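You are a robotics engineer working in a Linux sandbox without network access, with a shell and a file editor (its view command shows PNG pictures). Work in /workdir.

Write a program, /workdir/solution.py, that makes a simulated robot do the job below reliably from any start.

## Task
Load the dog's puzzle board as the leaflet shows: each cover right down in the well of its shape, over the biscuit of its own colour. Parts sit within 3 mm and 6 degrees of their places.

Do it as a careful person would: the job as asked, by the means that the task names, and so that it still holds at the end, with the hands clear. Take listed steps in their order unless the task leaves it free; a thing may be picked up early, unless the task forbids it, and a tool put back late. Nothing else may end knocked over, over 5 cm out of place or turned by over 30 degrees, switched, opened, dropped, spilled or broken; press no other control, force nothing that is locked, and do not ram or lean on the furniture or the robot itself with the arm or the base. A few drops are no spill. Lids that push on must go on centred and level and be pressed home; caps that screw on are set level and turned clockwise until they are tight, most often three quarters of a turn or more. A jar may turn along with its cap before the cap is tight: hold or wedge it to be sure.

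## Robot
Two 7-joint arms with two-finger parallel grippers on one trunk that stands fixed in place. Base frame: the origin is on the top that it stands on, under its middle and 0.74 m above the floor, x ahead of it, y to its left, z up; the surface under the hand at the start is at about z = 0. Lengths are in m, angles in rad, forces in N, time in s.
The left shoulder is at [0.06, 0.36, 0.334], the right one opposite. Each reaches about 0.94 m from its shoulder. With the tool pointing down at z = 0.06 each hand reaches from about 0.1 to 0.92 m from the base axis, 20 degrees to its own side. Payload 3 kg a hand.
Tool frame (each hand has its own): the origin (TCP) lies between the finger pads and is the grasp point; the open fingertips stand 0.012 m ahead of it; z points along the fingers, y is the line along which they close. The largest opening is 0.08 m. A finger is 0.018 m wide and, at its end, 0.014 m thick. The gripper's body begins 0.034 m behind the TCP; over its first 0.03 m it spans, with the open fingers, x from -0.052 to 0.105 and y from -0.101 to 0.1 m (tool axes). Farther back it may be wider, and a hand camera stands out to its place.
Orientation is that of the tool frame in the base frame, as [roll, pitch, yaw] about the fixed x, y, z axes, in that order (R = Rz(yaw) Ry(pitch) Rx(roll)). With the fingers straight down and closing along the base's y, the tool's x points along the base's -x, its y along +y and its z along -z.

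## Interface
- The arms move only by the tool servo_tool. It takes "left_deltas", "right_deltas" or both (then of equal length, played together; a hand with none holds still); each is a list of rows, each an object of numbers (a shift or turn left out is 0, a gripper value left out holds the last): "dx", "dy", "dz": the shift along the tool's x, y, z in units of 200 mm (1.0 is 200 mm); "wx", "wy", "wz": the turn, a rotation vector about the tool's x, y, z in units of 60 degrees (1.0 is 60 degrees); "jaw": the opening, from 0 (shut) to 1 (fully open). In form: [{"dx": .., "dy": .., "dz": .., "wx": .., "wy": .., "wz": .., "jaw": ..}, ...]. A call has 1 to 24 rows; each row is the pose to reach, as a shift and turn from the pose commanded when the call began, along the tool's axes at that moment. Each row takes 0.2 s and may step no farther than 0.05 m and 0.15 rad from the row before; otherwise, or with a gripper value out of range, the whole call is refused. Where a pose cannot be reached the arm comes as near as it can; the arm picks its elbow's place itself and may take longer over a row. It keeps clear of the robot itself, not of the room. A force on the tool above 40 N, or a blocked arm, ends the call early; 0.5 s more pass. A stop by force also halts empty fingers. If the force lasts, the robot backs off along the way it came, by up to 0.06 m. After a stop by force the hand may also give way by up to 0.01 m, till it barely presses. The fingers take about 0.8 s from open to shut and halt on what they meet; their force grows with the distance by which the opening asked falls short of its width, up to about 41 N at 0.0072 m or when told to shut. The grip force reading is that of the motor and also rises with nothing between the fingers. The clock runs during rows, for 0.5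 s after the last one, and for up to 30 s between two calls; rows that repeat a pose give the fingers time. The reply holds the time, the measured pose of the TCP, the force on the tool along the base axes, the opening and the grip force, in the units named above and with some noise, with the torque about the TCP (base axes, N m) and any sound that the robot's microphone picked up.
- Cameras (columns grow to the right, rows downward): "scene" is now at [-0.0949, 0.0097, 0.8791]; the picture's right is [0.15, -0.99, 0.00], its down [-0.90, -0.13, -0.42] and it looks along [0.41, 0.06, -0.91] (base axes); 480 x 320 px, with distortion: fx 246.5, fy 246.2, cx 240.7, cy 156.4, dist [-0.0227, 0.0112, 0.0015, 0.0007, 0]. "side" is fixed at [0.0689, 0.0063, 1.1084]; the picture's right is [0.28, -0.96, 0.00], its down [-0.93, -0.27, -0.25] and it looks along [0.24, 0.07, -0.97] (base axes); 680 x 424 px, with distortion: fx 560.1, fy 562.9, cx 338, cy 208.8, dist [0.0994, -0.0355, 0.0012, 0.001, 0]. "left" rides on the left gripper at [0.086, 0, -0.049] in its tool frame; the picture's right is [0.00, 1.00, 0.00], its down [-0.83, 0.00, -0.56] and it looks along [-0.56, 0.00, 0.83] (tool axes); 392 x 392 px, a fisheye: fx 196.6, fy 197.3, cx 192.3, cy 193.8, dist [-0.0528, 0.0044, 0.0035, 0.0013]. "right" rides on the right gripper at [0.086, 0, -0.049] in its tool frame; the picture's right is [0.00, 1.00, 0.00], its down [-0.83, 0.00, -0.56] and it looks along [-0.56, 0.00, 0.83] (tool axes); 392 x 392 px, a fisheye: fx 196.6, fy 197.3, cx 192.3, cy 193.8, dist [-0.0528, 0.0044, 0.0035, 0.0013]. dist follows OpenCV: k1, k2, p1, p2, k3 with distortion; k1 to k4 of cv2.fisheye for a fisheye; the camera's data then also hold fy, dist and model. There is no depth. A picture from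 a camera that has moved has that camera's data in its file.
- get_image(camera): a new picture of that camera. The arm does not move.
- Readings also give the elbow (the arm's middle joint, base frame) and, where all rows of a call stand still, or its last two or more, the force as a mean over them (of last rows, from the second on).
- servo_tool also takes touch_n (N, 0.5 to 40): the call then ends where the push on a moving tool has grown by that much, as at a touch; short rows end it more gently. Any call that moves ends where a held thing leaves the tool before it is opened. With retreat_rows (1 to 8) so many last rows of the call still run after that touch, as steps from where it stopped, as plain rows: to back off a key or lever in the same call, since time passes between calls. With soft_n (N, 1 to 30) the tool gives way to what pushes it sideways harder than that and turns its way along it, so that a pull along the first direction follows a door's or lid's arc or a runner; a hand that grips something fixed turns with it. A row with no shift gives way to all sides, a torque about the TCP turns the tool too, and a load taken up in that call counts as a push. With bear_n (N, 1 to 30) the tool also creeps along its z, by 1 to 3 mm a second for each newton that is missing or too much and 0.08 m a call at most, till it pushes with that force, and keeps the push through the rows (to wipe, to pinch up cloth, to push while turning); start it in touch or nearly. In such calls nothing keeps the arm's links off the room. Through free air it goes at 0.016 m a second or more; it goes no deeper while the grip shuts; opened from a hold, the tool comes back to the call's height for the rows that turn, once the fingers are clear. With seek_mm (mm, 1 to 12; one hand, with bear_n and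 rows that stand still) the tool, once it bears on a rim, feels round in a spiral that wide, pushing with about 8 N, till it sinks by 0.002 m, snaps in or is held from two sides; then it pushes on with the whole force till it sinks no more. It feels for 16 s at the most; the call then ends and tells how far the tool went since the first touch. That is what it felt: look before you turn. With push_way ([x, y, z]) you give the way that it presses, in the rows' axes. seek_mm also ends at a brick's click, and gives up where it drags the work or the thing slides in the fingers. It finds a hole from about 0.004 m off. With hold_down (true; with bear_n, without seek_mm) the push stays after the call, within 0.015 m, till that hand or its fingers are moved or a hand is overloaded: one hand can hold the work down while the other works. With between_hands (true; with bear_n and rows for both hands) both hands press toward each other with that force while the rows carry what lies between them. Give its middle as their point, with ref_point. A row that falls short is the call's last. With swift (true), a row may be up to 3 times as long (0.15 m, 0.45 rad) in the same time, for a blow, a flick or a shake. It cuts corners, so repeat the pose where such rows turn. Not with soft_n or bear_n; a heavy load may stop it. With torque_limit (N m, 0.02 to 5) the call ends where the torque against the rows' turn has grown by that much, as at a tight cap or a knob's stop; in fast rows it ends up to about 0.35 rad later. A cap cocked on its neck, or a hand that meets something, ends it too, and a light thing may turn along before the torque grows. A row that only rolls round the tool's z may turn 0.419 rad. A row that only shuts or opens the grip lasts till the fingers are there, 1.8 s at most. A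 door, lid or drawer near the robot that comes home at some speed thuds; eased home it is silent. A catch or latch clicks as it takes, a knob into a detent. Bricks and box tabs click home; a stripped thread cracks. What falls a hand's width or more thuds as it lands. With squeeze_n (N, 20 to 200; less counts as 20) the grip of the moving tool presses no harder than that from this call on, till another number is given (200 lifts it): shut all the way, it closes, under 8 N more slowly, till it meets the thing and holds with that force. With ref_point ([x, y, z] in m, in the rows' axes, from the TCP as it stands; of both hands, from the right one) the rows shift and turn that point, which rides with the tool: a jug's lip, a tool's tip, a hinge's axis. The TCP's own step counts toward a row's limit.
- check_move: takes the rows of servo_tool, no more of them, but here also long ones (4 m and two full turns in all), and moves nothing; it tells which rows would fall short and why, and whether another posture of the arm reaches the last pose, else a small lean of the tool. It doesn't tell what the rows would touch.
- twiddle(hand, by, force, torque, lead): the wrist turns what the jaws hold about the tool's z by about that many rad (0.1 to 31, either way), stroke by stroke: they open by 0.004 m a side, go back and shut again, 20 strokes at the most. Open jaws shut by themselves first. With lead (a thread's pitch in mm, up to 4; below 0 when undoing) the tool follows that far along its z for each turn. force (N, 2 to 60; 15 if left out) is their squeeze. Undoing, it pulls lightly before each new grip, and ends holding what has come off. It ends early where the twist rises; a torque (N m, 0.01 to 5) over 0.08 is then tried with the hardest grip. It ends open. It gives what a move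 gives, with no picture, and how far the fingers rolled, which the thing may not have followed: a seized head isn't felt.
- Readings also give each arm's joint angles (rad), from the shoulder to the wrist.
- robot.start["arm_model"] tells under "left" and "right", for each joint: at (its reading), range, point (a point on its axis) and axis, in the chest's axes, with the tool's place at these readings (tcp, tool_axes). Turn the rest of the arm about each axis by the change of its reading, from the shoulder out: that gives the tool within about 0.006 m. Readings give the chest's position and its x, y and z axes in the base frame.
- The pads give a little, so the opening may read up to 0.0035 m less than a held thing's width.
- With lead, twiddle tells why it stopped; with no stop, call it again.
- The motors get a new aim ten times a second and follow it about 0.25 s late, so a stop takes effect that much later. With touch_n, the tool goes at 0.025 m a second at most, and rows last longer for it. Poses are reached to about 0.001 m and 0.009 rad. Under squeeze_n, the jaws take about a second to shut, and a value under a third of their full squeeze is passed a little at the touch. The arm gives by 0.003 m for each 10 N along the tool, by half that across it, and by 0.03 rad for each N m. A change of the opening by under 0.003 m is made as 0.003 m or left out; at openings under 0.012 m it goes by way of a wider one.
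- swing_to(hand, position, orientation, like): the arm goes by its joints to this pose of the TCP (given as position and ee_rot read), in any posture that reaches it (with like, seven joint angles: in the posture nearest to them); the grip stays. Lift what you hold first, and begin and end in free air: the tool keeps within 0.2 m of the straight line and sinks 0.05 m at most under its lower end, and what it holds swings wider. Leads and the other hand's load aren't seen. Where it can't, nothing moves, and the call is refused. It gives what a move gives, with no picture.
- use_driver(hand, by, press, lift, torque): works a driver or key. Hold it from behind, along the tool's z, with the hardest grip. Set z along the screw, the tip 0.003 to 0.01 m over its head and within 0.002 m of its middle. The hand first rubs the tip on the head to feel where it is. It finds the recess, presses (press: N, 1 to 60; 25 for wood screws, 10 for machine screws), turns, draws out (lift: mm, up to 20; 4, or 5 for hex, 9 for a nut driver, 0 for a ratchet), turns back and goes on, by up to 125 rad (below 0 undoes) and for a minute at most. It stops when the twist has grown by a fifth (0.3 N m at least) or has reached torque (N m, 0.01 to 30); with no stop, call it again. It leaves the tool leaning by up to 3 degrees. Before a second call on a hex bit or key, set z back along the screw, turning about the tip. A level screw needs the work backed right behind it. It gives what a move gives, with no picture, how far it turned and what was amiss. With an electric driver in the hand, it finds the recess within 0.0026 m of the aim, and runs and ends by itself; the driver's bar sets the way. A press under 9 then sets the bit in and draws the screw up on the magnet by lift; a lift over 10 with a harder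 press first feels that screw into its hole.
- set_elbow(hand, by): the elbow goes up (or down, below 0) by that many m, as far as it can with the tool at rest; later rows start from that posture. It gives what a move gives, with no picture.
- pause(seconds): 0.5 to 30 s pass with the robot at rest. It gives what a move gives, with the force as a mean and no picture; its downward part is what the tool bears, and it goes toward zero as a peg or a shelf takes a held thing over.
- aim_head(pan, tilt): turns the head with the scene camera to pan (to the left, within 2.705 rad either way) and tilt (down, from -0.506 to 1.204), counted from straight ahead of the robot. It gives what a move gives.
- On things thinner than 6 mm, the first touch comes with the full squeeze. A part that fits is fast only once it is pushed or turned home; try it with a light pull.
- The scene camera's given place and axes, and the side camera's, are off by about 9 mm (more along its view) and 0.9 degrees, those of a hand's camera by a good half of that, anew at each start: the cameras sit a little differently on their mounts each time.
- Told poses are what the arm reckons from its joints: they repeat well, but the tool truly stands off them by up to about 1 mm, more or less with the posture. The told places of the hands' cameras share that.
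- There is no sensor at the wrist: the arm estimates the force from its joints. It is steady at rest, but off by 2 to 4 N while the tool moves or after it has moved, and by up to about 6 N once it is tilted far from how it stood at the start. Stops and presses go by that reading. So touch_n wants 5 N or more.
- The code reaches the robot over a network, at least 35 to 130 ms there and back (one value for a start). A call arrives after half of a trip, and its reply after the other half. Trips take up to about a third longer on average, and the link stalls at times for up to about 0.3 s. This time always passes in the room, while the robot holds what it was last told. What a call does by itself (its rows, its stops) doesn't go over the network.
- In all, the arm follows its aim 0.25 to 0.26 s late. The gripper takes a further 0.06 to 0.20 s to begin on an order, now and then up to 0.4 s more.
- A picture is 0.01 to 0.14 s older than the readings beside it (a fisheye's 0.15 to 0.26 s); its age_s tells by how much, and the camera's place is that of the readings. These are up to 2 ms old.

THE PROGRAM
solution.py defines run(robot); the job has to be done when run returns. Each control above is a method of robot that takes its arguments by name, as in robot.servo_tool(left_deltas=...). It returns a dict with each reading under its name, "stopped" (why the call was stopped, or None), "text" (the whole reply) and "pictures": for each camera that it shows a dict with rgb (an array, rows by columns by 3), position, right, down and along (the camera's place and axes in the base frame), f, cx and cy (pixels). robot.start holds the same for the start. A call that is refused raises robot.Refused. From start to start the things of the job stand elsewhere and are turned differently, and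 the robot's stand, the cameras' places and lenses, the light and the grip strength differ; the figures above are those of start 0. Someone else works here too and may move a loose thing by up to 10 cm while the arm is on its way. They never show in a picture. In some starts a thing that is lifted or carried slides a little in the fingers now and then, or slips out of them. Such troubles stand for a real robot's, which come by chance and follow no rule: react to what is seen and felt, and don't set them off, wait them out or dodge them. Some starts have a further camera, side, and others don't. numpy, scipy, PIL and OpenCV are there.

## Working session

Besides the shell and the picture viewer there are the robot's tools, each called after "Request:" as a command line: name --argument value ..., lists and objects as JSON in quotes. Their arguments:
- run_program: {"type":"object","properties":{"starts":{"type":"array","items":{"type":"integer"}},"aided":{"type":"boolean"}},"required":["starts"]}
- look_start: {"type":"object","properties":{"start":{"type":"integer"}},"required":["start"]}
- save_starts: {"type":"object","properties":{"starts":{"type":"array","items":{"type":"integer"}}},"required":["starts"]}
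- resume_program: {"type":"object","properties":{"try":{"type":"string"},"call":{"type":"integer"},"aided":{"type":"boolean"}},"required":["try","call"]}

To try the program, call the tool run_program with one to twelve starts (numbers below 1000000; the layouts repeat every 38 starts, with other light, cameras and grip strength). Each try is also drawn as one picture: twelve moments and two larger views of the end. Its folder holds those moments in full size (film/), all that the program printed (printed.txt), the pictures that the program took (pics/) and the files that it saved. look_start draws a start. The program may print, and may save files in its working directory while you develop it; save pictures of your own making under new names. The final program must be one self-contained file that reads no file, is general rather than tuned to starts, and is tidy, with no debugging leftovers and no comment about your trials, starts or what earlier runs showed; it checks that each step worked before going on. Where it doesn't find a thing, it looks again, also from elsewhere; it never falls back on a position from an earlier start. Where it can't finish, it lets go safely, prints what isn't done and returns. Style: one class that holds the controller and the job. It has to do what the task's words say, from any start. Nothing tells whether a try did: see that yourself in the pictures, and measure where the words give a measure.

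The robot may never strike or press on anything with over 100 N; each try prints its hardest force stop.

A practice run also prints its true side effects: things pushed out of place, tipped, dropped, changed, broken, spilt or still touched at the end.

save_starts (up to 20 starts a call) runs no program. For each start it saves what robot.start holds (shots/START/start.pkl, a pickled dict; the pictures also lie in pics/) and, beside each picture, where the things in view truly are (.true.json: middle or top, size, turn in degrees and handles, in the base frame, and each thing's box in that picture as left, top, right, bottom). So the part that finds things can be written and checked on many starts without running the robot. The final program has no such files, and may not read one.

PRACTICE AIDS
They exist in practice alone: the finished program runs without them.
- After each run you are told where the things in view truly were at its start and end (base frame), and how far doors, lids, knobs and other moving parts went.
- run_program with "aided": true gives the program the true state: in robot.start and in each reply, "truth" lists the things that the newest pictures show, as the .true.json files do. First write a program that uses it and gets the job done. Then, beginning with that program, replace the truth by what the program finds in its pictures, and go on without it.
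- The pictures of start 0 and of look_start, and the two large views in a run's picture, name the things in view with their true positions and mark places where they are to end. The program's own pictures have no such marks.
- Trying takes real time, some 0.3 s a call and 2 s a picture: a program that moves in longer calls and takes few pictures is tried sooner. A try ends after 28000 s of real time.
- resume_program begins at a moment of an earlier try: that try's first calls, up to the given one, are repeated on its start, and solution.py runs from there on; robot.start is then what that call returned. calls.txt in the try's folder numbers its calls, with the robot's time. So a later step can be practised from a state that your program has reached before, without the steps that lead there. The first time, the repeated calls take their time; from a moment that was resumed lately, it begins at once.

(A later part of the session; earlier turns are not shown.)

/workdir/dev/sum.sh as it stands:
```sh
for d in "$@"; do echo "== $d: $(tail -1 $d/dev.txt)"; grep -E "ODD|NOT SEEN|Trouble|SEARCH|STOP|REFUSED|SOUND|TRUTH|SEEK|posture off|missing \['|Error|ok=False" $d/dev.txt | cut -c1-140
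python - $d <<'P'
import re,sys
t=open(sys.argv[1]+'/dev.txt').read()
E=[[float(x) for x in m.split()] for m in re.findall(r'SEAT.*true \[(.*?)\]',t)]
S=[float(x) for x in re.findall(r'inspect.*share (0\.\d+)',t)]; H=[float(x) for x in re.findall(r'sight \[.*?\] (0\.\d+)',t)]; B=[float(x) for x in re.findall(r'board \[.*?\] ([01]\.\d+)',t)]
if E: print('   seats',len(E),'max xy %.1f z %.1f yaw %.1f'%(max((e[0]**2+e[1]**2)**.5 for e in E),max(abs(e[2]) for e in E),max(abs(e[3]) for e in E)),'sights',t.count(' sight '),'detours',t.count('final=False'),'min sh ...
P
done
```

Request:
run_program --starts '[65,62,108,109,110,111]' --aided true

```text
start 65: the program ran to its end; ended at 389 s after 326 calls; force stops 0; side effects: none; picture: runs/023_start65/film.png
truly, at the start (base frame, m): puzzle board middle [0.385, -0.005, 0.013], turned -88.0 degrees; bone biscuit middle [0.2, -0.231, 0.008], turned -79.0 degrees; round cover middle [0.42, 0.202, 0.028], turned -88.0 degrees; bone biscuit middle [0.176, 0.088, 0.008], turned 68.0 degrees; square cover middle [0.355, -0.271, 0.028], turned -52.0 degrees; bone biscuit middle [0.166, -0.314, 0.008], turned -51.0 degrees; six-sided cover middle [0.402, 0.299, 0.028], turned -93.0 degrees; bone biscuit middle [0.234, -0.117, 0.008], turned 157.0 degrees; three-sided cover middle [0.39, -0.445, 0.028], turned 144.0 degrees; bone biscuit middle [0.249, 0.223, 0.008], turned -27.0 degrees; five-sided cover middle [0.407, 0.463, 0.028], turned 64.0 degrees; leaflet middle [0.619, 0.007, 0.133], turned -90.0 degrees; dog leads carton middle [0.62, -0.44, 0.045], turned -88.0 degrees; dog toys carton middle [0.615, 0.45, 0.045], turned -93.0 degrees
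truly, at the end (base frame, m): puzzle board middle [0.384, -0.005, 0.013], turned -88.0 degrees; bone biscuit middle [0.431, 0.098, 0.016], turned -88.0 degrees; round cover middle [0.43, 0.098, 0.044], turned 178.0 degrees; bone biscuit middle [0.434, -0.004, 0.016], turned 92.0 degrees; square cover middle [0.434, -0.004, 0.044], turned 2.0 degrees; bone biscuit middle [0.437, -0.104, 0.016], turned 93.0 degrees; six-sided cover middle [0.437, -0.106, 0.044], turned 152.0 degrees; bone biscuit middle [0.32, 0.054, 0.016], turned -89.0 degrees; three-sided cover middle [0.314, 0.041, 0.044], turned 151.0 degrees; bone biscuit middle [0.334, -0.066, 0.016], turned -88.0 degrees; five-sided cover middle [0.336, -0.067, 0.044], turned -88.0 degrees
The board is loaded.
cpu 18 calls 326 pics 43

start 62: the program ran to its end; ended at 504 s after 403 calls; force stops 0; side effects: none; picture: runs/023_start62/film.png
truly, at the start (base frame, m): puzzle board middle [0.282, -0.081, 0.013], turned -180.0 degrees; bone biscuit middle [0.197, -0.367, 0.008], turned 151.0 degrees; round cover middle [0.362, 0.117, 0.028], turned 173.0 degrees; bone biscuit middle [0.157, 0.124, 0.008], turned 73.0 degrees; square cover middle [0.359, -0.286, 0.028], turned -37.0 degrees; bone biscuit middle [0.169, -0.44, 0.008], turned 121.0 degrees; six-sided cover middle [0.302, 0.281, 0.028], turned 15.0 degrees; bone biscuit middle [0.266, -0.315, 0.008], turned 135.0 degrees; three-sided cover middle [0.358, -0.491, 0.028], turned -161.0 degrees; bone biscuit middle [0.163, 0.22, 0.008], turned 113.0 degrees; five-sided cover middle [0.372, 0.416, 0.028], turned -148.0 degrees; leaflet middle [0.604, -0.074, 0.133], turned -91.0 degrees; dog leads carton middle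 [0.57, -0.49, 0.045], turned -88.0 degrees; dog toys carton middle [0.565, 0.4, 0.045], turned -93.0 degrees
truly, at the end (base frame, m): puzzle board middle [0.282, -0.08, 0.013], turned -180.0 degrees; bone biscuit middle [0.384, -0.13, 0.016], turned 179.0 degrees; round cover middle [0.384, -0.129, 0.044], turned 117.0 degrees; bone biscuit middle [0.283, -0.13, 0.016], turned -180.0 degrees; square cover middle [0.282, -0.13, 0.044], turned 0.0 degrees; bone biscuit middle [0.181, -0.131, 0.016], turned 180.0 degrees; six-sided cover middle [0.181, -0.13, 0.044], turned 120.0 degrees; bone biscuit middle [0.342, -0.018, 0.016], turned 180.0 degrees; three-sided cover middle [0.352, -0.012, 0.044], turned -60.0 degrees; bone biscuit middle [0.222, -0.029, 0.016], turned 0.0 degrees; five-sided cover middle [0.22, -0.03, 0.044], turned 108.0 degrees
Trouble: the white cover slipped out of the fingers
The board is loaded.
cpu 26 calls 403 pics 50

start 108: the program ran to its end; ended at 434 s after 345 calls; force stops 0; side effects: none; picture: runs/023_start108/film.png
truly, at the start (base frame, m): puzzle board middle [0.402, 0.011, 0.013], turned -90.0 degrees; bone biscuit middle [0.122, -0.252, 0.008], turned -72.0 degrees; round cover middle [0.461, 0.22, 0.028], turned -88.0 degrees; bone biscuit middle [0.329, 0.293, 0.008], turned -146.0 degrees; square cover middle [0.357, -0.231, 0.028], turned 5.0 degrees; bone biscuit middle [0.197, -0.316, 0.008], turned 127.0 degrees; six-sided cover middle [0.423, 0.333, 0.028], turned -20.0 degrees; bone biscuit middle [0.16, -0.066, 0.008], turned 127.0 degrees; three-sided cover middle [0.387, -0.406, 0.028], turned 140.0 degrees; bone biscuit middle [0.257, 0.275, 0.008], turned -76.0 degrees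; five-sided cover middle [0.391, 0.43, 0.028], turned -51.0 degrees; leaflet middle [0.631, 0.049, 0.133], turned -92.0 degrees; dog toys carton middle [0.615, 0.45, 0.045], turned -93.0 degrees; dog leads carton middle [0.62, -0.44, 0.045], turned -88.0 degrees
truly, at the end (base frame, m): puzzle board middle [0.401, 0.011, 0.013], turned -90.0 degrees; bone biscuit middle [0.452, 0.112, 0.016], turned -90.0 degrees; round cover middle [0.452, 0.113, 0.044], turned 174.0 degrees; bone biscuit middle [0.452, 0.01, 0.016], turned -91.0 degrees; square cover middle [0.452, 0.01, 0.044], turned -90.0 degrees; bone biscuit middle [0.451, -0.09, 0.016], turned 90.0 degrees; six-sided cover middle [0.452, -0.091, 0.044], turned -90.0 degrees; bone biscuit middle [0.34, 0.071, 0.016], turned -90.0 degrees; three-sided cover middle [0.334, 0.06, 0.044], turned 150.0 degrees; bone biscuit middle [0.349, -0.051, 0.016], turned 89.0 degrees; five-sided cover middle [0.35, -0.053, 0.044], turned -162.0 degrees
Trouble: it found no way there; nothing moved
Trouble: it found no way there; nothing moved
Trouble: it found no way there; nothing moved
The board is loaded.
cpu 21 calls 345 pics 45

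start 109: the program ran to its end; ended at 484 s after 384 calls; force stops 0; side effects: none; picture: runs/023_start109/film.png
truly, at the start (base frame, m): puzzle board middle [0.343, 0.004, 0.013], turned -92.0 degrees; bone biscuit middle [0.287, -0.338, 0.008], turned -155.0 degrees; round cover middle [0.506, 0.195, 0.028], turned -1.0 degrees; bone biscuit middle [0.314, 0.215, 0.008], turned 142.0 degrees; square cover middle [0.359, -0.291, 0.028], turned 160.0 degrees; bone biscuit middle [0.168, -0.301, 0.008], turned 91.0 degrees; six-sided cover middle [0.422, 0.264, 0.028], turned 5.0 degrees; bone biscuit middle [0.284, -0.213, 0.008], turned -116.0 degrees; three-sided cover middle [0.418, -0.411, 0.028], turned -87.0 degrees; bone biscuit middle [0.229, 0.251, 0.008], turned -168.0 degrees; five-sided cover middle [0.282, 0.476, 0.028], turned 167.0 degrees; dog toys carton middle [0.615, 0.45, 0.045], turned -93.0 degrees; leaflet middle [0.668, -0.019, 0.133], turned -90.0 degrees; dog leads carton middle [0.62, -0.44, 0.045], turned -88.0 degrees
truly, at the end (base frame, m): puzzle board middle [0.342, 0.004, 0.013], turned -92.0 degrees; bone biscuit middle [0.395, 0.104, 0.016], turned -93.0 degrees; round cover middle [0.396, 0.104, 0.044], turned -103.0 degrees; bone biscuit middle [0.392, 0.001, 0.016], turned 87.0 degrees; square cover middle [0.392, 0.002, 0.044], turned 88.0 degrees; bone biscuit middle [0.388, -0.099, 0.016], turned 88.0 degrees; six-sided cover middle [0.388, -0.1, 0.044], turned -152.0 degrees; bone biscuit middle [0.282, 0.067, 0.016], turned -92.0 degrees; three-sided cover middle [0.276, 0.077, 0.044], turned 28.0 degrees; bone biscuit middle [0.287, -0.055, 0.016], turned 88.0 degrees; five-sided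 cover middle [0.285, -0.053, 0.044], turned 52.0 degrees
Trouble: it found no way there; nothing moved
Trouble: the left arm was stopped: stopped (left hand): the held thing left the tool; the commanded pose is now the measured one
Trouble: the red cover slipped out of the fingers
Trouble: the green cover slipped out of the fingers
Trouble: the yellow cover slipped out of the fingers
The board is loaded.
cpu 26 calls 384 pics 51

start 110: the program ran to its end; ended at 532 s after 402 calls; force stops 0; side effects: none; picture: runs/023_start110/film.png
truly, at the start (base frame, m): puzzle board middle [0.312, -0.022, 0.013], turned -159.0 degrees; bone biscuit middle [0.198, -0.356, 0.008], turned -118.0 degrees; round cover middle [0.347, 0.222, 0.028], turned 86.0 degrees; bone biscuit middle [0.234, 0.246, 0.008], turned -120.0 degrees; square cover middle [0.401, -0.25, 0.028], turned -80.0 degrees; bone biscuit middle [0.222, -0.421, 0.008], turned -129.0 degrees; six-sided cover middle [0.342, 0.322, 0.028], turned 51.0 degrees; bone biscuit middle [0.299, -0.261, 0.008], turned -136.0 degrees; three-sided cover middle [0.371, -0.35, 0.028], turned -109.0 degrees; bone biscuit middle [0.118, 0.256, 0.008], turned -49.0 degrees; five-sided cover middle [0.243, 0.319, 0.028], turned -13.0 degrees; dog toys carton middle [0.565, 0.45, 0.045], turned -93.0 degrees; leaflet middle [0.619, 0.0, 0.133], turned -90.0 degrees; dog leads carton middle [0.57, -0.44, 0.045], turned -88.0 degrees
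truly, at the end (base frame, m): puzzle board middle [0.312, -0.017, 0.013], turned -158.0 degrees; bone biscuit middle [0.426, -0.022, 0.016], turned -163.0 degrees; round cover middle [0.425, -0.024, 0.044], turned 54.0 degrees; bone biscuit middle [0.33, -0.063, 0.016], turned -157.0 degrees; square cover middle [0.331, -0.064, 0.044], turned -158.0 degrees; bone biscuit middle [0.236, -0.101, 0.016], turned 22.0 degrees; six-sided cover middle [0.236, -0.102, 0.044], turned -37.0 degrees; bone biscuit middle [0.343, 0.063, 0.016], turned -158.0 degrees; three-sided cover middle [0.348, 0.051, 0.044], turned -158.0 degrees; bone biscuit middle [0.237, 0.008, 0.016], turned 23.0 degrees; five-sided cover middle [0.233, 0.01, 0.044], turned 58.0 degrees
Trouble: it found no way there; nothing moved
The board is loaded.
cpu 25 calls 402 pics 54

start 111: the program ran to its end; ended at 442 s after 353 calls; force stops 0; side effects: none; picture: runs/023_start111/film.png
truly, at the start (base frame, m): puzzle board middle [0.362, 0.005, 0.013], turned -89.0 degrees; bone biscuit middle [0.181, -0.284, 0.008], turned -28.0 degrees; round cover middle [0.409, 0.23, 0.028], turned -1.0 degrees; bone biscuit middle [0.284, 0.229, 0.008], turned -123.0 degrees; square cover middle [0.346, -0.218, 0.028], turned 5.0 degrees; bone biscuit middle [0.262, -0.246, 0.008], turned 154.0 degrees; six-sided cover middle [0.408, 0.331, 0.028], turned 47.0 degrees; bone biscuit middle [0.191, -0.085, 0.008], turned 142.0 degrees; three-sided cover middle [0.428, -0.357, 0.028], turned -79.0 degrees; bone biscuit middle [0.276, 0.387, 0.008], turned -54.0 degrees; five-sided cover middle [0.424, 0.445, 0.028], turned 151.0 degrees; leaflet middle [0.636, -0.02, 0.133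], turned -84.0 degrees; dog toys carton middle [0.615, 0.45, 0.045], turned -93.0 degrees; dog leads carton middle [0.62, -0.44, 0.045], turned -88.0 degrees
truly, at the end (base frame, m): puzzle board middle [0.362, 0.005, 0.013], turned -89.0 degrees; bone biscuit middle [0.412, 0.109, 0.016], turned -89.0 degrees; round cover middle [0.411, 0.108, 0.044], turned -92.0 degrees; bone biscuit middle [0.413, 0.004, 0.016], turned -90.0 degrees; square cover middle [0.411, 0.005, 0.044], turned -89.0 degrees; bone biscuit middle [0.413, -0.096, 0.016], turned -90.0 degrees; six-sided cover middle [0.413, -0.098, 0.044], turned -89.0 degrees; bone biscuit middle [0.301, 0.066, 0.016], turned -94.0 degrees; three-sided cover middle [0.313, 0.065, 0.044], turned -89.0 degrees; bone biscuit middle [0.311, -0.056, 0.016], turned 90.0 degrees; five-sided cover middle [0.308, -0.054, 0.044], turned 55.0 degrees
Trouble: the white biscuit slipped out of the fingers
Trouble: the white biscuit slipped out of the fingers
Trouble: the yellow biscuit slipped out of the fingers
The board is loaded.
cpu 22 calls 353 pics 47
```

```bash
cd /workdir && ls && wc -l src/*.py && bash dev/sum.sh runs/023_start* 2>&1 | head -200
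```

```text
dev
mk.sh
pics
runs
shots
solution.py
src
start0
v
   72 src/a_geom.py
  119 src/b_arm.py
  190 src/c_things.py
  245 src/d1_camera.py
  145 src/d2_parts.py
  337 src/e_job.py
  278 src/f_look.py
  189 src/g_steps.py
 1575 total
== runs/023_start108: The board is loaded.
   [101] REFUSED swing_to it found no way there; nothing moved {'position': [0.12, -0.25, 0.07], 'like': [1.13, 0.69, 0.49, 2.21, 0.72, -0.4
Trouble: it found no way there; nothing moved
   [108] REFUSED swing_to it found no way there; nothing moved {'position': [0.12, -0.24, 0.07], 'like': [1.24, 0.07, 0.2, 2.99, -0.41, 0.95
Trouble: it found no way there; nothing moved
   [114] REFUSED swing_to it found no way there; nothing moved {'position': [0.13, -0.25, 0.07], 'like': [0.59, 0.81, 0.79, 2.07, 0.14, 0.36
Trouble: it found no way there; nothing moved
   seats 10 max xy 2.0 z 0.0 yaw 1.0 sights 10 detours 5 min shares 0.63 0.63 0.91 None 0
== runs/023_start109: The board is loaded.
   [40] REFUSED swing_to it found no way there; nothing moved {'position': [0.17, -0.29, 0.07], 'like': [0.76, 0.81, 0.6, 2.06, -0.08, -0.06
Trouble: it found no way there; nothing moved
   [228] STOP swing_to stopped (left hand): the held thing left the tool; the commanded pose is now the measured one
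Trouble: the left arm was stopped: stopped (left hand): the held thing left the tool; the commanded pose is now the measured one
Trouble: the red cover slipped out of the fingers
   [238] TRUTH moved red cover 87 mm from [ 0.409 -0.235  0.   ] to [ 0.484 -0.191  0.   ] turn 0 tilt 0
   [275] STOP swing_to stopped (left hand): the held thing left the tool; the commanded pose is now the measured one
Trouble: the green cover slipped out of the fingers
   [348] STOP swing_to stopped (right hand): the held thing left the tool; the commanded pose is now the measured one
Trouble: the yellow cover slipped out of the fingers
   seats 10 max xy 1.6 z 0.0 yaw 1.0 sights 10 detours 4 min shares 0.61 0.62 0.92 None 0
== runs/023_start110: The board is loaded.
   survey: missing ['black biscuit'] [-0.6 -0.3] [-1.2  2.2]
   [36] REFUSED swing_to it found no way there; nothing moved {'position': [0.28, -0.26, 0.66], 'like': [0.47, -1.5, -0.06, 2.68, 0.14, 0.81
   [36] SEARCH black biscuit 1 pics False [ 0.222 -0.421  0.   ]
Trouble: it found no way there; nothing moved
   [56] SEARCH black biscuit 3 pics [ 0.223 -0.421  0.   ] [ 0.222 -0.421  0.   ]
   [59] posture off [-0.74  0.03  0.28  2.94  0.15  0.86  0.05] [-0.375, 0.031, -0.08, 2.941, 0.171, 0.869, 0.038]
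   [188] TRUTH moved puzzle board 5 mm from [ 0.312 -0.022  0.   ] to [ 0.312 -0.017  0.   ] turn 1 tilt 0
   [188] TRUTH moved green biscuit 10 mm from [ 0.423 -0.032  0.008] to [ 0.426 -0.022  0.008] turn -4 tilt 0
   [188] TRUTH moved red biscuit 5 mm from [ 0.33  -0.068  0.008] to [ 0.33  -0.063  0.008] turn 2 tilt 0
   [188] TRUTH moved black biscuit 5 mm from [ 0.234 -0.106  0.008] to [ 0.236 -0.101  0.008] turn 1 tilt 0
   seats 10 max xy 2.1 z 0.0 yaw 1.0 sights 10 detours 5 min shares 0.68 0.61 0.89 None 0
== runs/023_start111: The board is loaded.
   [142] STOP swing_to stopped (right hand): the held thing left the tool; the commanded pose is now the measured one
Trouble: the white biscuit slipped out of the fingers
   [164] STOP swing_to stopped (right hand): the held thing left the tool; the commanded pose is now the measured one
Trouble: the white biscuit slipped out of the fingers
   [173] p22 inspect SEAT est [-1.4 46.5 18.  24.3] ok=False true [-2.1 46.9 18.  24. ] share 0.86 err [ 0.6 -0.2  0.  -0.5] tilt 0
   [206] STOP servo_tool stopped in row 2 (left hand): the held thing left the tool; the commanded pose is now the measured one
Trouble: the yellow biscuit slipped out of the fingers
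   [218] SEARCH yellow biscuit 1 pics [0.3   0.067 0.008] [0.301 0.066 0.008]
   seats 10 max xy 46.9 z 18.0 yaw 24.0 sights 10 detours 2 min shares 0.69 0.57 0.94 None 0
== runs/023_start62: The board is loaded.
   [338] STOP swing_to stopped (left hand): the held thing left the tool; the commanded pose is now the measured one
Trouble: the white cover slipped out of the fingers
   [358] posture off [ 0.65  0.01  0.1   2.78 -0.01  0.36  0.64] [0.291, 0.009, 0.449, 2.779, -0.005, 0.354, 0.642]
   seats 10 max xy 1.4 z 0.0 yaw 1.0 sights 10 detours 5 min shares 0.74 0.48 0.93 None 0
== runs/023_start65: The board is loaded.
   [194] TRUTH moved black cover 61 mm from [0.402 0.299 0.   ] to [0.45  0.261 0.   ] turn 2 tilt 0
   seats 10 max xy 1.7 z 0.0 yaw 1.0 sights 10 detours 2 min shares 0.57 0.53 0.67 None 0
```

```bash
cd /workdir && cat src/a_geom.py src/b_arm.py src/c_things.py
```

```text
"""Load the dog's puzzle board: five biscuits into their pockets, then five covers over them."""
from functools import cache, partial
from itertools import islice, product
from types import SimpleNamespace

import cv2
import numpy as np
from scipy.ndimage import gaussian_filter, map_coordinates
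from scipy.spatial import ConvexHull
from scipy.spatial.transform import Rotation

HANDS = ("left", "right")
UP = np.array([0.0, 0.0, 1.0])
DOWN = np.diag([-1.0, 1.0, -1.0])


# ---------------------------------------------------------------- geometry

def turn(axis, angle):
    """Rotation matrices about axis 0, 1 or 2, one for each angle."""
    angle = np.asarray(angle, float)
    a, b = (axis + 1) % 3, (axis + 2) % 3
    out = np.zeros(angle.shape + (3, 3))
    out[..., axis, axis] = 1
    out[..., a, a] = out[..., b, b] = np.cos(angle)
    out[..., b, a] = np.sin(angle)
    out[..., a, b] = -out[..., b, a]
    return out


def frame(position=(0, 0, 0), rotation=np.eye(3)):
    """Homogeneous transforms from positions and rotation matrices."""
    position = np.asarray(position, float)
    out = np.zeros(np.broadcast_shapes(position.shape[:-1], rotation.shape[:-2]) + (4, 4))
    out[..., :3, :3], out[..., :3, 3], out[..., 3, 3] = rotation, position, 1
    return out


def flat(x, y, yaw, z=0.0):
    """The frame of something that stands level."""
    return frame((x, y, z), turn(2, yaw))


def nudge(steps):
    """The transforms of small shifts and rotation vectors."""
    return frame(steps[..., :3], Rotation.from_rotvec(steps[..., 3:]).as_matrix())


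def raised(pose, by):
    return frame(UP * by) @ pose


def apply(pose, points):
    return points @ np.swapaxes(pose[..., :3, :3], -1, -2) + pose[..., None, :3, 3]


def heading(pose):
    return np.arctan2(pose[1, 0], pose[0, 0])


def tilt(pose):
    return np.arccos(np.clip(pose[2, 2], -1, 1))


def wrap(angle, period=2 * np.pi):
    return (angle + period / 2) % period - period / 2


def unit(vectors):
    return vectors / (np.linalg.norm(vectors, axis=-1, keepdims=True) + 1e-12)


# ---------------------------------------------------------------- the arms

# The right arm is described; the left one is its mirror image.
MIRROR = {"left": np.diag([1.0, -1.0, 1.0, 1.0]), "right": np.eye(4)}
SHOULDER = np.array([0.06, -0.36, 0.334])
UPPER_ARM, FOREARM = np.array([0.0825, 0, 0.316]), np.array([-0.0825, 0, 0.384])
WRIST, TOOL = np.array([-0.088, 0, 0]), np.array([0, 0, 0.207])
# Each joint: the axis it turns about, and the way from it to the next joint.
JOINTS = ((2, 0 * UP), (1, 0 * UP), (2, UPPER_ARM), (1, FOREARM), (2, 0 * UP), (1, WRIST), (2, TOOL))
PARKED = np.array([0, -0.35, 0, 1.75, 0, np.pi - 1.4, 0])

# Balls that enclose the links: link, middle (from the link's far end) and radius, in mm.
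LINK_BALLS = np.array([
    (0, 0, 0, -170, 62), (0, 0, -10, -110, 64), (0, 0, -40, -50, 64), (0, 0, -70, 0, 62),
    (1, 0, 70, 0, 62), (1, 0, 40, 50, 64), (1, 0, 10, 110, 64), (1, 0, 0, 165, 62),
    (2, -82, 0, -100, 62), (2, -45, 30, -50, 60), (2, 0, 55, 0, 58),
    (3, 82, -55, -384, 58), (3, 45, -30, -334, 60), (3, 0, 0, -284, 62),
    (4, 0, 0, -225, 60), (4, 0, 40, -175, 52), (4, 0, 75, -120, 42), (4, 0, 85, -65, 42), (4, 0, 75, 0, 56),
    (5, 88, 0, 0, 56), (5, 44, 0, 0, 54), (5, 0, 0, -38, 50), (5, 0, 0, 15, 50),
    (6, 0, 0, -140, 48), (6, -42, 42, -128, 32)])
LINK_RADII = LINK_BALLS[:, 4] / 1000
UPPER, LOWER = slice(0, 8), slice(17, None)
GRIPPER_BALLS = np.array(
    [(0, y, -50, 19) for y in range(-87, 88, 29)] + [(0, y, -82, 32) for y in range(-75, 76, 30)]
    + [(-42, y, z, 16) for y in (-9, 9) for z in (-55, -76)] + [(94, 0, -66, 19), (65, 0, -82, 20), (40, 0, -95, 20)])
FINGER_BALLS = np.array([(x, y, z, r) for x in (-3, 3) for y, z, r in
                         ((7, 5, 7.5), (8, -4, 8.5), (11, -15, 11), (13, -27, 14))])


def arm_shape(hand, angles):
    """The tool's pose and the middles of the link balls at these joint angles."""
    rotation, position, balls = np.eye(3), SHOULDER, []
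    for index, (axis, way) in enumerate(JOINTS):
        rotation = rotation @ turn(axis, angles[..., index])
        position = position + rotation @ way
        balls.append(apply(frame(position, rotation), LINK_BALLS[LINK_BALLS[:, 0] == index, 1:4] / 1000))
    mirror = MIRROR[hand]
    return mirror @ frame(position, rotation) @ mirror, np.concatenate(balls, -2) @ mirror[:3, :3]


def hand_balls(opening):
    """Middles and radii of the balls round the gripper and its fingers, in the tool frame."""
    finger = FINGER_BALLS + (0, 500 * opening, 0, 0)
    return np.vstack([GRIPPER_BALLS, finger, finger * (1, -1, 1, 1)]) / 1000


def postures(hand, pose, limits):
    """All joint angles that put the tool at this pose, over a fine sweep of the last joint."""
    pose = MIRROR[hand] @ pose @ MIRROR[hand]
    q7 = np.arange(*limits[6], 0.02)
    wrist = pose[:3, :3] @ turn(2, -q7)
    back = (SHOULDER - pose[:3, 3]) @ wrist + TOOL + WRIST
    upper, fore = np.linalg.norm(UPPER_ARM), np.linalg.norm(FOREARM)
    found = []
    with np.errstate(invalid="ignore"):
        bend = np.arccos(((back ** 2).sum(1) - upper ** 2 - fore ** 2) / (2 * upper * fore))
        q4 = bend + np.arccos(UPPER_ARM @ FOREARM / (upper * fore))
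        seen = -FOREARM - turn(1, -q4) @ UPPER_ARM
        spread = np.arccos(seen[:, 2] / np.hypot(back[:, 0], back[:, 2]))
        for flip, over in product((1, -1), repeat=2):
            q6 = np.arctan2(-back[:, 0], back[:, 2]) + flip * spread
            way = np.einsum("nij,nj->ni", turn(1, q6), back)
            q5 = np.arctan2(seen[:, 1], seen[:, 0]) - np.arctan2(way[:, 1], way[:, 0])
            rest = wrist @ turn(1, -q6) @ turn(2, -q5) @ turn(1, -q4)
            q1 = np.arctan2(over * rest[:, 1, 2], over * rest[:, 0, 2])
            q3 = np.arctan2(over * rest[:, 2, 1], -over * rest[:, 2, 0])
            found.append(np.c_[q1, over * np.arccos(rest[:, 2, 2]), q3, q4, wrap(q5), wrap(q6), q7])
        found = np.vstack(found)
        return found[((found > limits[:, 0]) & (found < limits[:, 1])).all(1)]


def strain(angles, limits):
    """How awkward postures are: twisted, or near the ends of the joints."""
    room = np.minimum(angles - limits[:, 0], limits[:, 1] - angles)
    return angles ** 2 @ (0.1, 0.05, 0.5, 0, 0.5, 0, 0.03) + 6 * (np.maximum(0.3 - room, 0) ** 2).sum(-1)


def block(pose, half_x, half_y, rounding, top, x=0.0, y=0.0, slope=0.0):
    """An obstacle: a prism on a rounded rectangle, set at x, y in the frame of pose; its y faces may slope in."""
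    return (*(pose @ (x, y, 0, 1))[:2], heading(pose), half_x, half_y, rounding, top, slope)


def gap(middles, radii, blocks):
    """The least distance between balls and blocks."""
    x, y, yaw, half_x, half_y, rounding, top, slope = np.array(blocks).T
    dx, dy, z = middles[..., 0, None] - x, middles[..., 1, None] - y, middles[..., 2, None]
    along = abs(dx * np.cos(yaw) + dy * np.sin(yaw)) - half_x
    across = (abs(dy * np.cos(yaw) - dx * np.sin(yaw)) - half_y + slope * np.minimum(z, top)) / np.hypot(1, slope)
    beside = np.sqrt(np.maximum(along, 0) ** 2 + np.maximum(across, 0) ** 2) - rounding
    return (np.sqrt((np.maximum(beside, 0) ** 2 + np.maximum(z - top, 0) ** 2).min(-1)) - radii).min(-1)


def ball_gap(middles, radii, others, other_radii):
    """The least distance between two sets of balls."""
    apart = np.linalg.norm(middles[..., :, None, :] - others[..., None, :, :], axis=-1)
    return (apart - radii[:, None] - other_radii).min((-1, -2))


def winding_route(start, goal, aims, reach):
    """Grow a tree of clear swings from either end, toward the aims, until the two meet; None if they don't."""
    trees = [[start]], [[goal]]

    def grow(tree, aim):
        branch = min(tree, key=lambda way: np.linalg.norm(way[-1] - aim))
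        tree.append(branch + [reach(branch[-1], aim)])
        return tree[-1][-1]

    for count, aim in enumerate(aims):
        tip = grow(trees[count % 2], aim)
        if np.array_equal(grow(trees[1 - count % 2], tip), tip):
            left, stops = trees[0][-1] + trees[1][-1][-2::-1], [start]
            while len(left) > 1:
                ahead = [index for index in range(2, len(left)) if np.array_equal(reach(left[0], left[index]), left[index])]
                left = left[max(ahead, default=1):]
                stops.append(left[0])
            return stops[1:]
    return None


# ---------------------------------------------------------------- the things

BOARD_HALF, BOARD_TOP = (0.16, 0.11), 0.026
WELL_FLOOR, POCKET_FLOOR, POCKET_RADIUS = 0.016, 0.008, 0.0212
COVER_WALL, COVER_TOP, KNOB_TOP, KNOB_RADIUS = 0.004, 0.0334, 0.055, 0.011
# A cover from the foot up: the body's inset at each height, then the radii of the neck and the knob.
COVER_BODY = (0.0011, 0), (0, 0.003), (0, 0.028), (0.004, COVER_TOP)
COVER_NECK = (0.0075, COVER_TOP), (0.0075, 0.0422)
COVER_KNOB = (0.0108, 0.0422), (0.0108, 0.054), (0.0098, KNOB_TOP)
BISCUIT_HALF, BISCUIT_TOP = (0.018, 0.009), 0.015
# A biscuit as it looks, with its edges rounded off: a quarter of its outline, and the heights of its faces.
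BISCUIT_END = (0.0071, 0.0054), (0.0101, 0.0087), (0.016, 0.0087), (0.0174, 0.0073)
BISCUIT_FACES = 0.0014, 0.0149
ROUND = 36
# In the leaflet's order: the well's place on the board, its sides, its inner radius and its cover's.
WELLS = {"black": (0.102, 0.05, 6, 0.0277, 0.02685), "red": (0.0, 0.05, 4, 0.0269, 0.026),
         "green": (-0.102, 0.05, ROUND, 0.0288, 0.0282), "white": (0.06, -0.052, 5, 0.0279, 0.0267),
         "yellow": (-0.06, -0.062, 3, 0.0259, 0.025)}
CARTON_HALF, CARTON_TOP = (0.165, 0.1), 0.09
LEAFLET_HALF, LEAFLET_TOP, LEAFLET_LEAN = 0.21, 0.265, 0.53
SPOTS = np.array(list(product(np.arange(0.01, 0.7, 0.02), np.arange(-0.7, 0.71, 0.02), [0.0])))


def polygon(sides, inner, z=0.0, x=0.0, y=0.0):
    """The corners of a regular polygon with one side facing -y, counter-clockwise."""
    angles = (np.arange(sides) + 0.5) * 2 * np.pi / sides - np.pi / 2
    outer = inner / np.cos(np.pi / sides)
    return np.c_[x + outer * np.cos(angles), y + outer * np.sin(angles), np.full(sides, z)]


def rectangle(half_x, half_y, z=0.0):
    return np.array([(half_x, -half_y, z), (half_x, half_y, z), (-half_x, half_y, z), (-half_x, -half_y, z)])


def along_edges(corners, spacing, inset=0.0):
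    """Evenly spaced points on a closed line, and its direction at each."""
    ways = np.roll(corners, -1, 0) - corners
    lengths = np.linalg.norm(ways, axis=1)
    ends = np.cumsum(lengths)
    count = max(4, int(ends[-1] / spacing))
    places = (np.arange(count) + 0.5) * ends[-1] / count
    edge = np.searchsorted(ends, places)
    left = ends[edge] - places
    points = corners[edge] + ways[edge] * (1 - left / lengths[edge])[:, None]
    keep = (np.minimum(left, lengths[edge] - left) >= inset) | (lengths[edge] < 4 * inset)
    return points[keep], unit(ways[edge])[keep]


def edge_points(corners):
    """The planes of a convex solid, and rows of: a point on an edge, its direction, the two faces' normals."""
    hull, rows = ConvexHull(corners), []
    normals = hull.equations[:, :3]
    for face, k in np.ndindex(hull.neighbors.shape):
        other = hull.neighbors[face, k]
        if other > face and normals[face] @ normals[other] < 0.9999:
            start, end = corners[np.delete(hull.simplices[face], k)]
            count = max(1, int(np.linalg.norm(end - start) / 0.0012))
            rows += [(start + (end - start) * (step + 0.5) / count, unit(end - start), normals[face], normals[other])
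                     for step in range(count)]
    return np.unique(hull.equations.round(6), axis=0), np.array(rows)


def new_thing(name, colour, solids, **more):
    """Something to be found by its colour and shape; the shape is given as convex solids."""
    corners = np.vstack(solids)
    return SimpleNamespace(name=name, colour=colour, solids=solids, shape=[edge_points(solid) for solid in solids],
                           corners=corners, middle=corners.mean(0) * UP, pose=None, **more)


def new_part(colour, kind):
    """A biscuit or cover.

    It has its seat on the board, the height above which its plain colour shows, the turns in which it can lie
    tipped over, and the shifts and turns by which it is likely to slide in the fingers.
    """
    x, y, sides, _, inner = WELLS[colour]
    if kind == "cover":
        foot, floor, plain = polygon(sides, inner), WELL_FLOOR, COVER_BODY[2][1]
        solids = [np.vstack([polygon(sides, inner - inset, z) for inset, z in COVER_BODY])]
        solids += [np.vstack([polygon(20, radius, z) for radius, z in rings]) for rings in (COVER_NECK, COVER_KNOB)]
        solids.append(np.vstack([polygon(sides, inner - COVER_WALL, z) for z in (-0.0004, 0.0004)]))
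        on_knob = np.arctan2(COVER_KNOB[1][1] - plain, COVER_KNOB[1][0] - inner)
        tipped = [turn(0, np.pi / 2), turn(0, on_knob)]
        slide = 0.002, 0.0003, 0.003, 0.008, 0.04, 0.08
    else:
        foot, floor, plain, sides = rectangle(*BISCUIT_HALF), POCKET_FLOOR, BISCUIT_TOP, 2
        end = np.array([(along, side * across, 0) for along, across in BISCUIT_END for side in (1, -1)])
        solids = [np.vstack([plan + UP * z for z in BISCUIT_FACES]) for plan in (rectangle(*BISCUIT_END[0]), end, -end)]
        tipped = [turn(0, np.pi / 2)]
        slide = 0.0005, 0.0003, 0.0012, 0.008, 0.015, 0.01
    return new_thing(f"{colour} {kind}", colour, solids, cover=kind == "cover", sides=sides, foot=foot, plain=plain,
                     tipped=tipped, slide=np.array(slide), seat=flat(x, y, 0, floor), blur=np.inf, failures=[],
                     last=None, unseen=np.ones(len(SPOTS), bool))


def new_room():
    """The leaflet that leans behind the board, and the cartons to its left and right."""
    sheet = np.array([(x, LEAFLET_LEAN * z + y, z) for x, y, z in
                      product((-LEAFLET_HALF, LEAFLET_HALF), (0, 0.003), (0, LEAFLET_TOP))])
    carton = np.vstack([rectangle(*CARTON_HALF, z) for z in (0, CARTON_TOP)])
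    return [new_thing("leaflet", "white", [sheet], plain=0), new_thing("toys", "green", [carton], plain=0),
            new_thing("leads", "white", [carton], plain=0)]


def nearest_turn(part, pose, like):
    """Of the poses in which the part looks the same, the one that is turned most like another."""
    off = heading(np.linalg.inv(pose) @ like)
    return pose @ flat(0, 0, off if part.sides == ROUND else off - wrap(off, 2 * np.pi / part.sides))


def middle_of(thing, pose):
    return apply(pose, thing.middle[None])[0]


def resting(part, rotation):
    """A part turned in this way and set on the level, with its middle over the origin."""
    return frame((*-(rotation @ part.middle)[:2], -(part.corners @ rotation[2]).min() * (rotation[2, 2] < 1)), rotation)


def part_blocks(part, pose):
    corners = apply(pose, part.corners)
    top = corners[:, 2].max()
    if tilt(pose) > 0.3:
        middle = middle_of(part, pose)
        return [block(frame(middle), 0, 0, np.linalg.norm((corners - middle)[:, :2], axis=1).max(), top)]
    if not part.cover:
        return [block(pose, *BISCUIT_HALF, 0, top)]
    outer = np.linalg.norm(part.foot[0])
    return [block(pose, 0, 0, outer, top - KNOB_TOP + COVER_TOP), block(pose, 0, 0, KNOB_RADIUS, top)]


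def room_blocks(leaflet, toys, leads):
    """The leaning leaflet, both cartons, and the walls that stand behind and beside the cartons."""
    return [block(leaflet, LEAFLET_HALF, 0.2, 0, LEAFLET_TOP, y=0.194, slope=LEAFLET_LEAN),
            block(toys, *CARTON_HALF, 0, CARTON_TOP), block(leads, *CARTON_HALF, 0, CARTON_TOP),
            block(frame(), 0.5, 2, 0, 2, x=toys[0, 3] + 0.64), block(frame(), 2, 0.5, 0, 2, y=toys[1, 3] + 0.735)]


@cache
def plain_grips(cover):
    """Ways to hold a part, the plainest first: the tool's pose in the part's frame and the width held."""
    found = []

    def add(cost, yaw, lean, shift, z, width, fits):
        pose = flat(0, 0, np.radians(yaw)) @ frame((shift, 0, z), turn(1, lean) @ DOWN)
        found.append(SimpleNamespace(cost=cost, pose=pose, width=width, fits=fits))

    if cover:
        for yaw, lean in product(range(0, 360, 20), np.radians([0, 15, -15, 30, -30, 42])):
            add(3 * abs(lean), yaw, lean, 0.002 * np.sin(lean), 0.05, 2 * KNOB_RADIUS, True)
    else:
        for yaw in (0, 180):
            add(0, yaw, 0, 0, 0.021, 2 * BISCUIT_HALF[1], True)
        slants = list(product((0, 15, -15, 30, -34, 40, 50), (0, 0.005, -0.005, 0.01, -0.01)))
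        slants += [(lean, np.sign(lean) * shift) for lean in (-34, 50) for shift in (0.013, 0.0155, 0.02)]
        for yaw, skew, (lean, shift) in product(range(0, 360, 90), (0, 12, -12, 24, -24), slants):
            by_ends, lean = yaw % 180 > 0, np.radians(lean)
            z = 0.003 + 0.012 * np.cos(lean) + 0.009 * abs(np.sin(lean))
            cost = 1 + 0.3 * by_ends + abs(skew) / 25 + 1.5 * abs(lean) + (220 if by_ends else 100) * abs(shift)
            if not by_ends or abs(shift) < 0.016:
                add(cost, yaw + skew, lean, shift, z, 2 * BISCUIT_HALF[not by_ends], False)
    return sorted(found, key=lambda grip: grip.cost)


def tipped_grips(part, pose):
    """Ways to hold a part that lies tipped over: by its knob, across its body, or from its top to its foot."""
    upper, found = np.arctan2(pose[2, 1], pose[2, 0]), []
    if part.sides < ROUND:
        upper -= wrap(upper + np.pi / 2, np.pi / part.sides)

    def add(cost, roll, middle, back, width, leans=np.radians(np.arange(40, 140, 10)), spin=0.0):
        for lean, side in product(leans, (spin, spin + np.pi)):
            tool = flat(0, 0, upper + roll) @ frame(middle, turn(1, lean)) @ flat(0, 0, side) @ frame(UP * back, DOWN)
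            balls = np.c_[apply(tool, GRIPPER_BALLS[:, :3] / 1000), np.ones(len(GRIPPER_BALLS))]
            if all(((balls @ planes.T).max(1) > GRIPPER_BALLS[:, 3] / 1000 - 0.002).all() for planes, _ in part.shape):
                found.append(SimpleNamespace(cost=cost + lean + 3 * abs(roll), pose=tool, width=width, fits=False))

    for roll in np.radians([0, 18, -18, 30, -30]):
        body = (part.solids[0] if part.cover else part.corners) @ turn(2, upper + roll)
        height, width = body[:, 2].max(), np.ptp(body[:, 1])
        add(1.5, roll, (0.7 * body[:, 0].max(), 0, height / 2), 0, height, [np.pi / 2], np.pi / 2)
        one, other = (body[side * body[:, 1] > (side * body[:, 1]).max() - 0.0003].mean(0) for side in (1, -1))
        if part.cover:
            add(0, roll, UP * 0.048, 0.006, 2 * KNOB_RADIUS)
        if width < 0.066 and abs(one[0] - other[0]) < 0.003:
            for cost, back in ((0.7, 0.002), (0.7, 0.006)) if part.cover else ((0, 0.012), (0.7, 0.006)):
                add(cost, roll, (one + other) / 2, back, width)
    return sorted(found, key=lambda grip: grip.cost)
```

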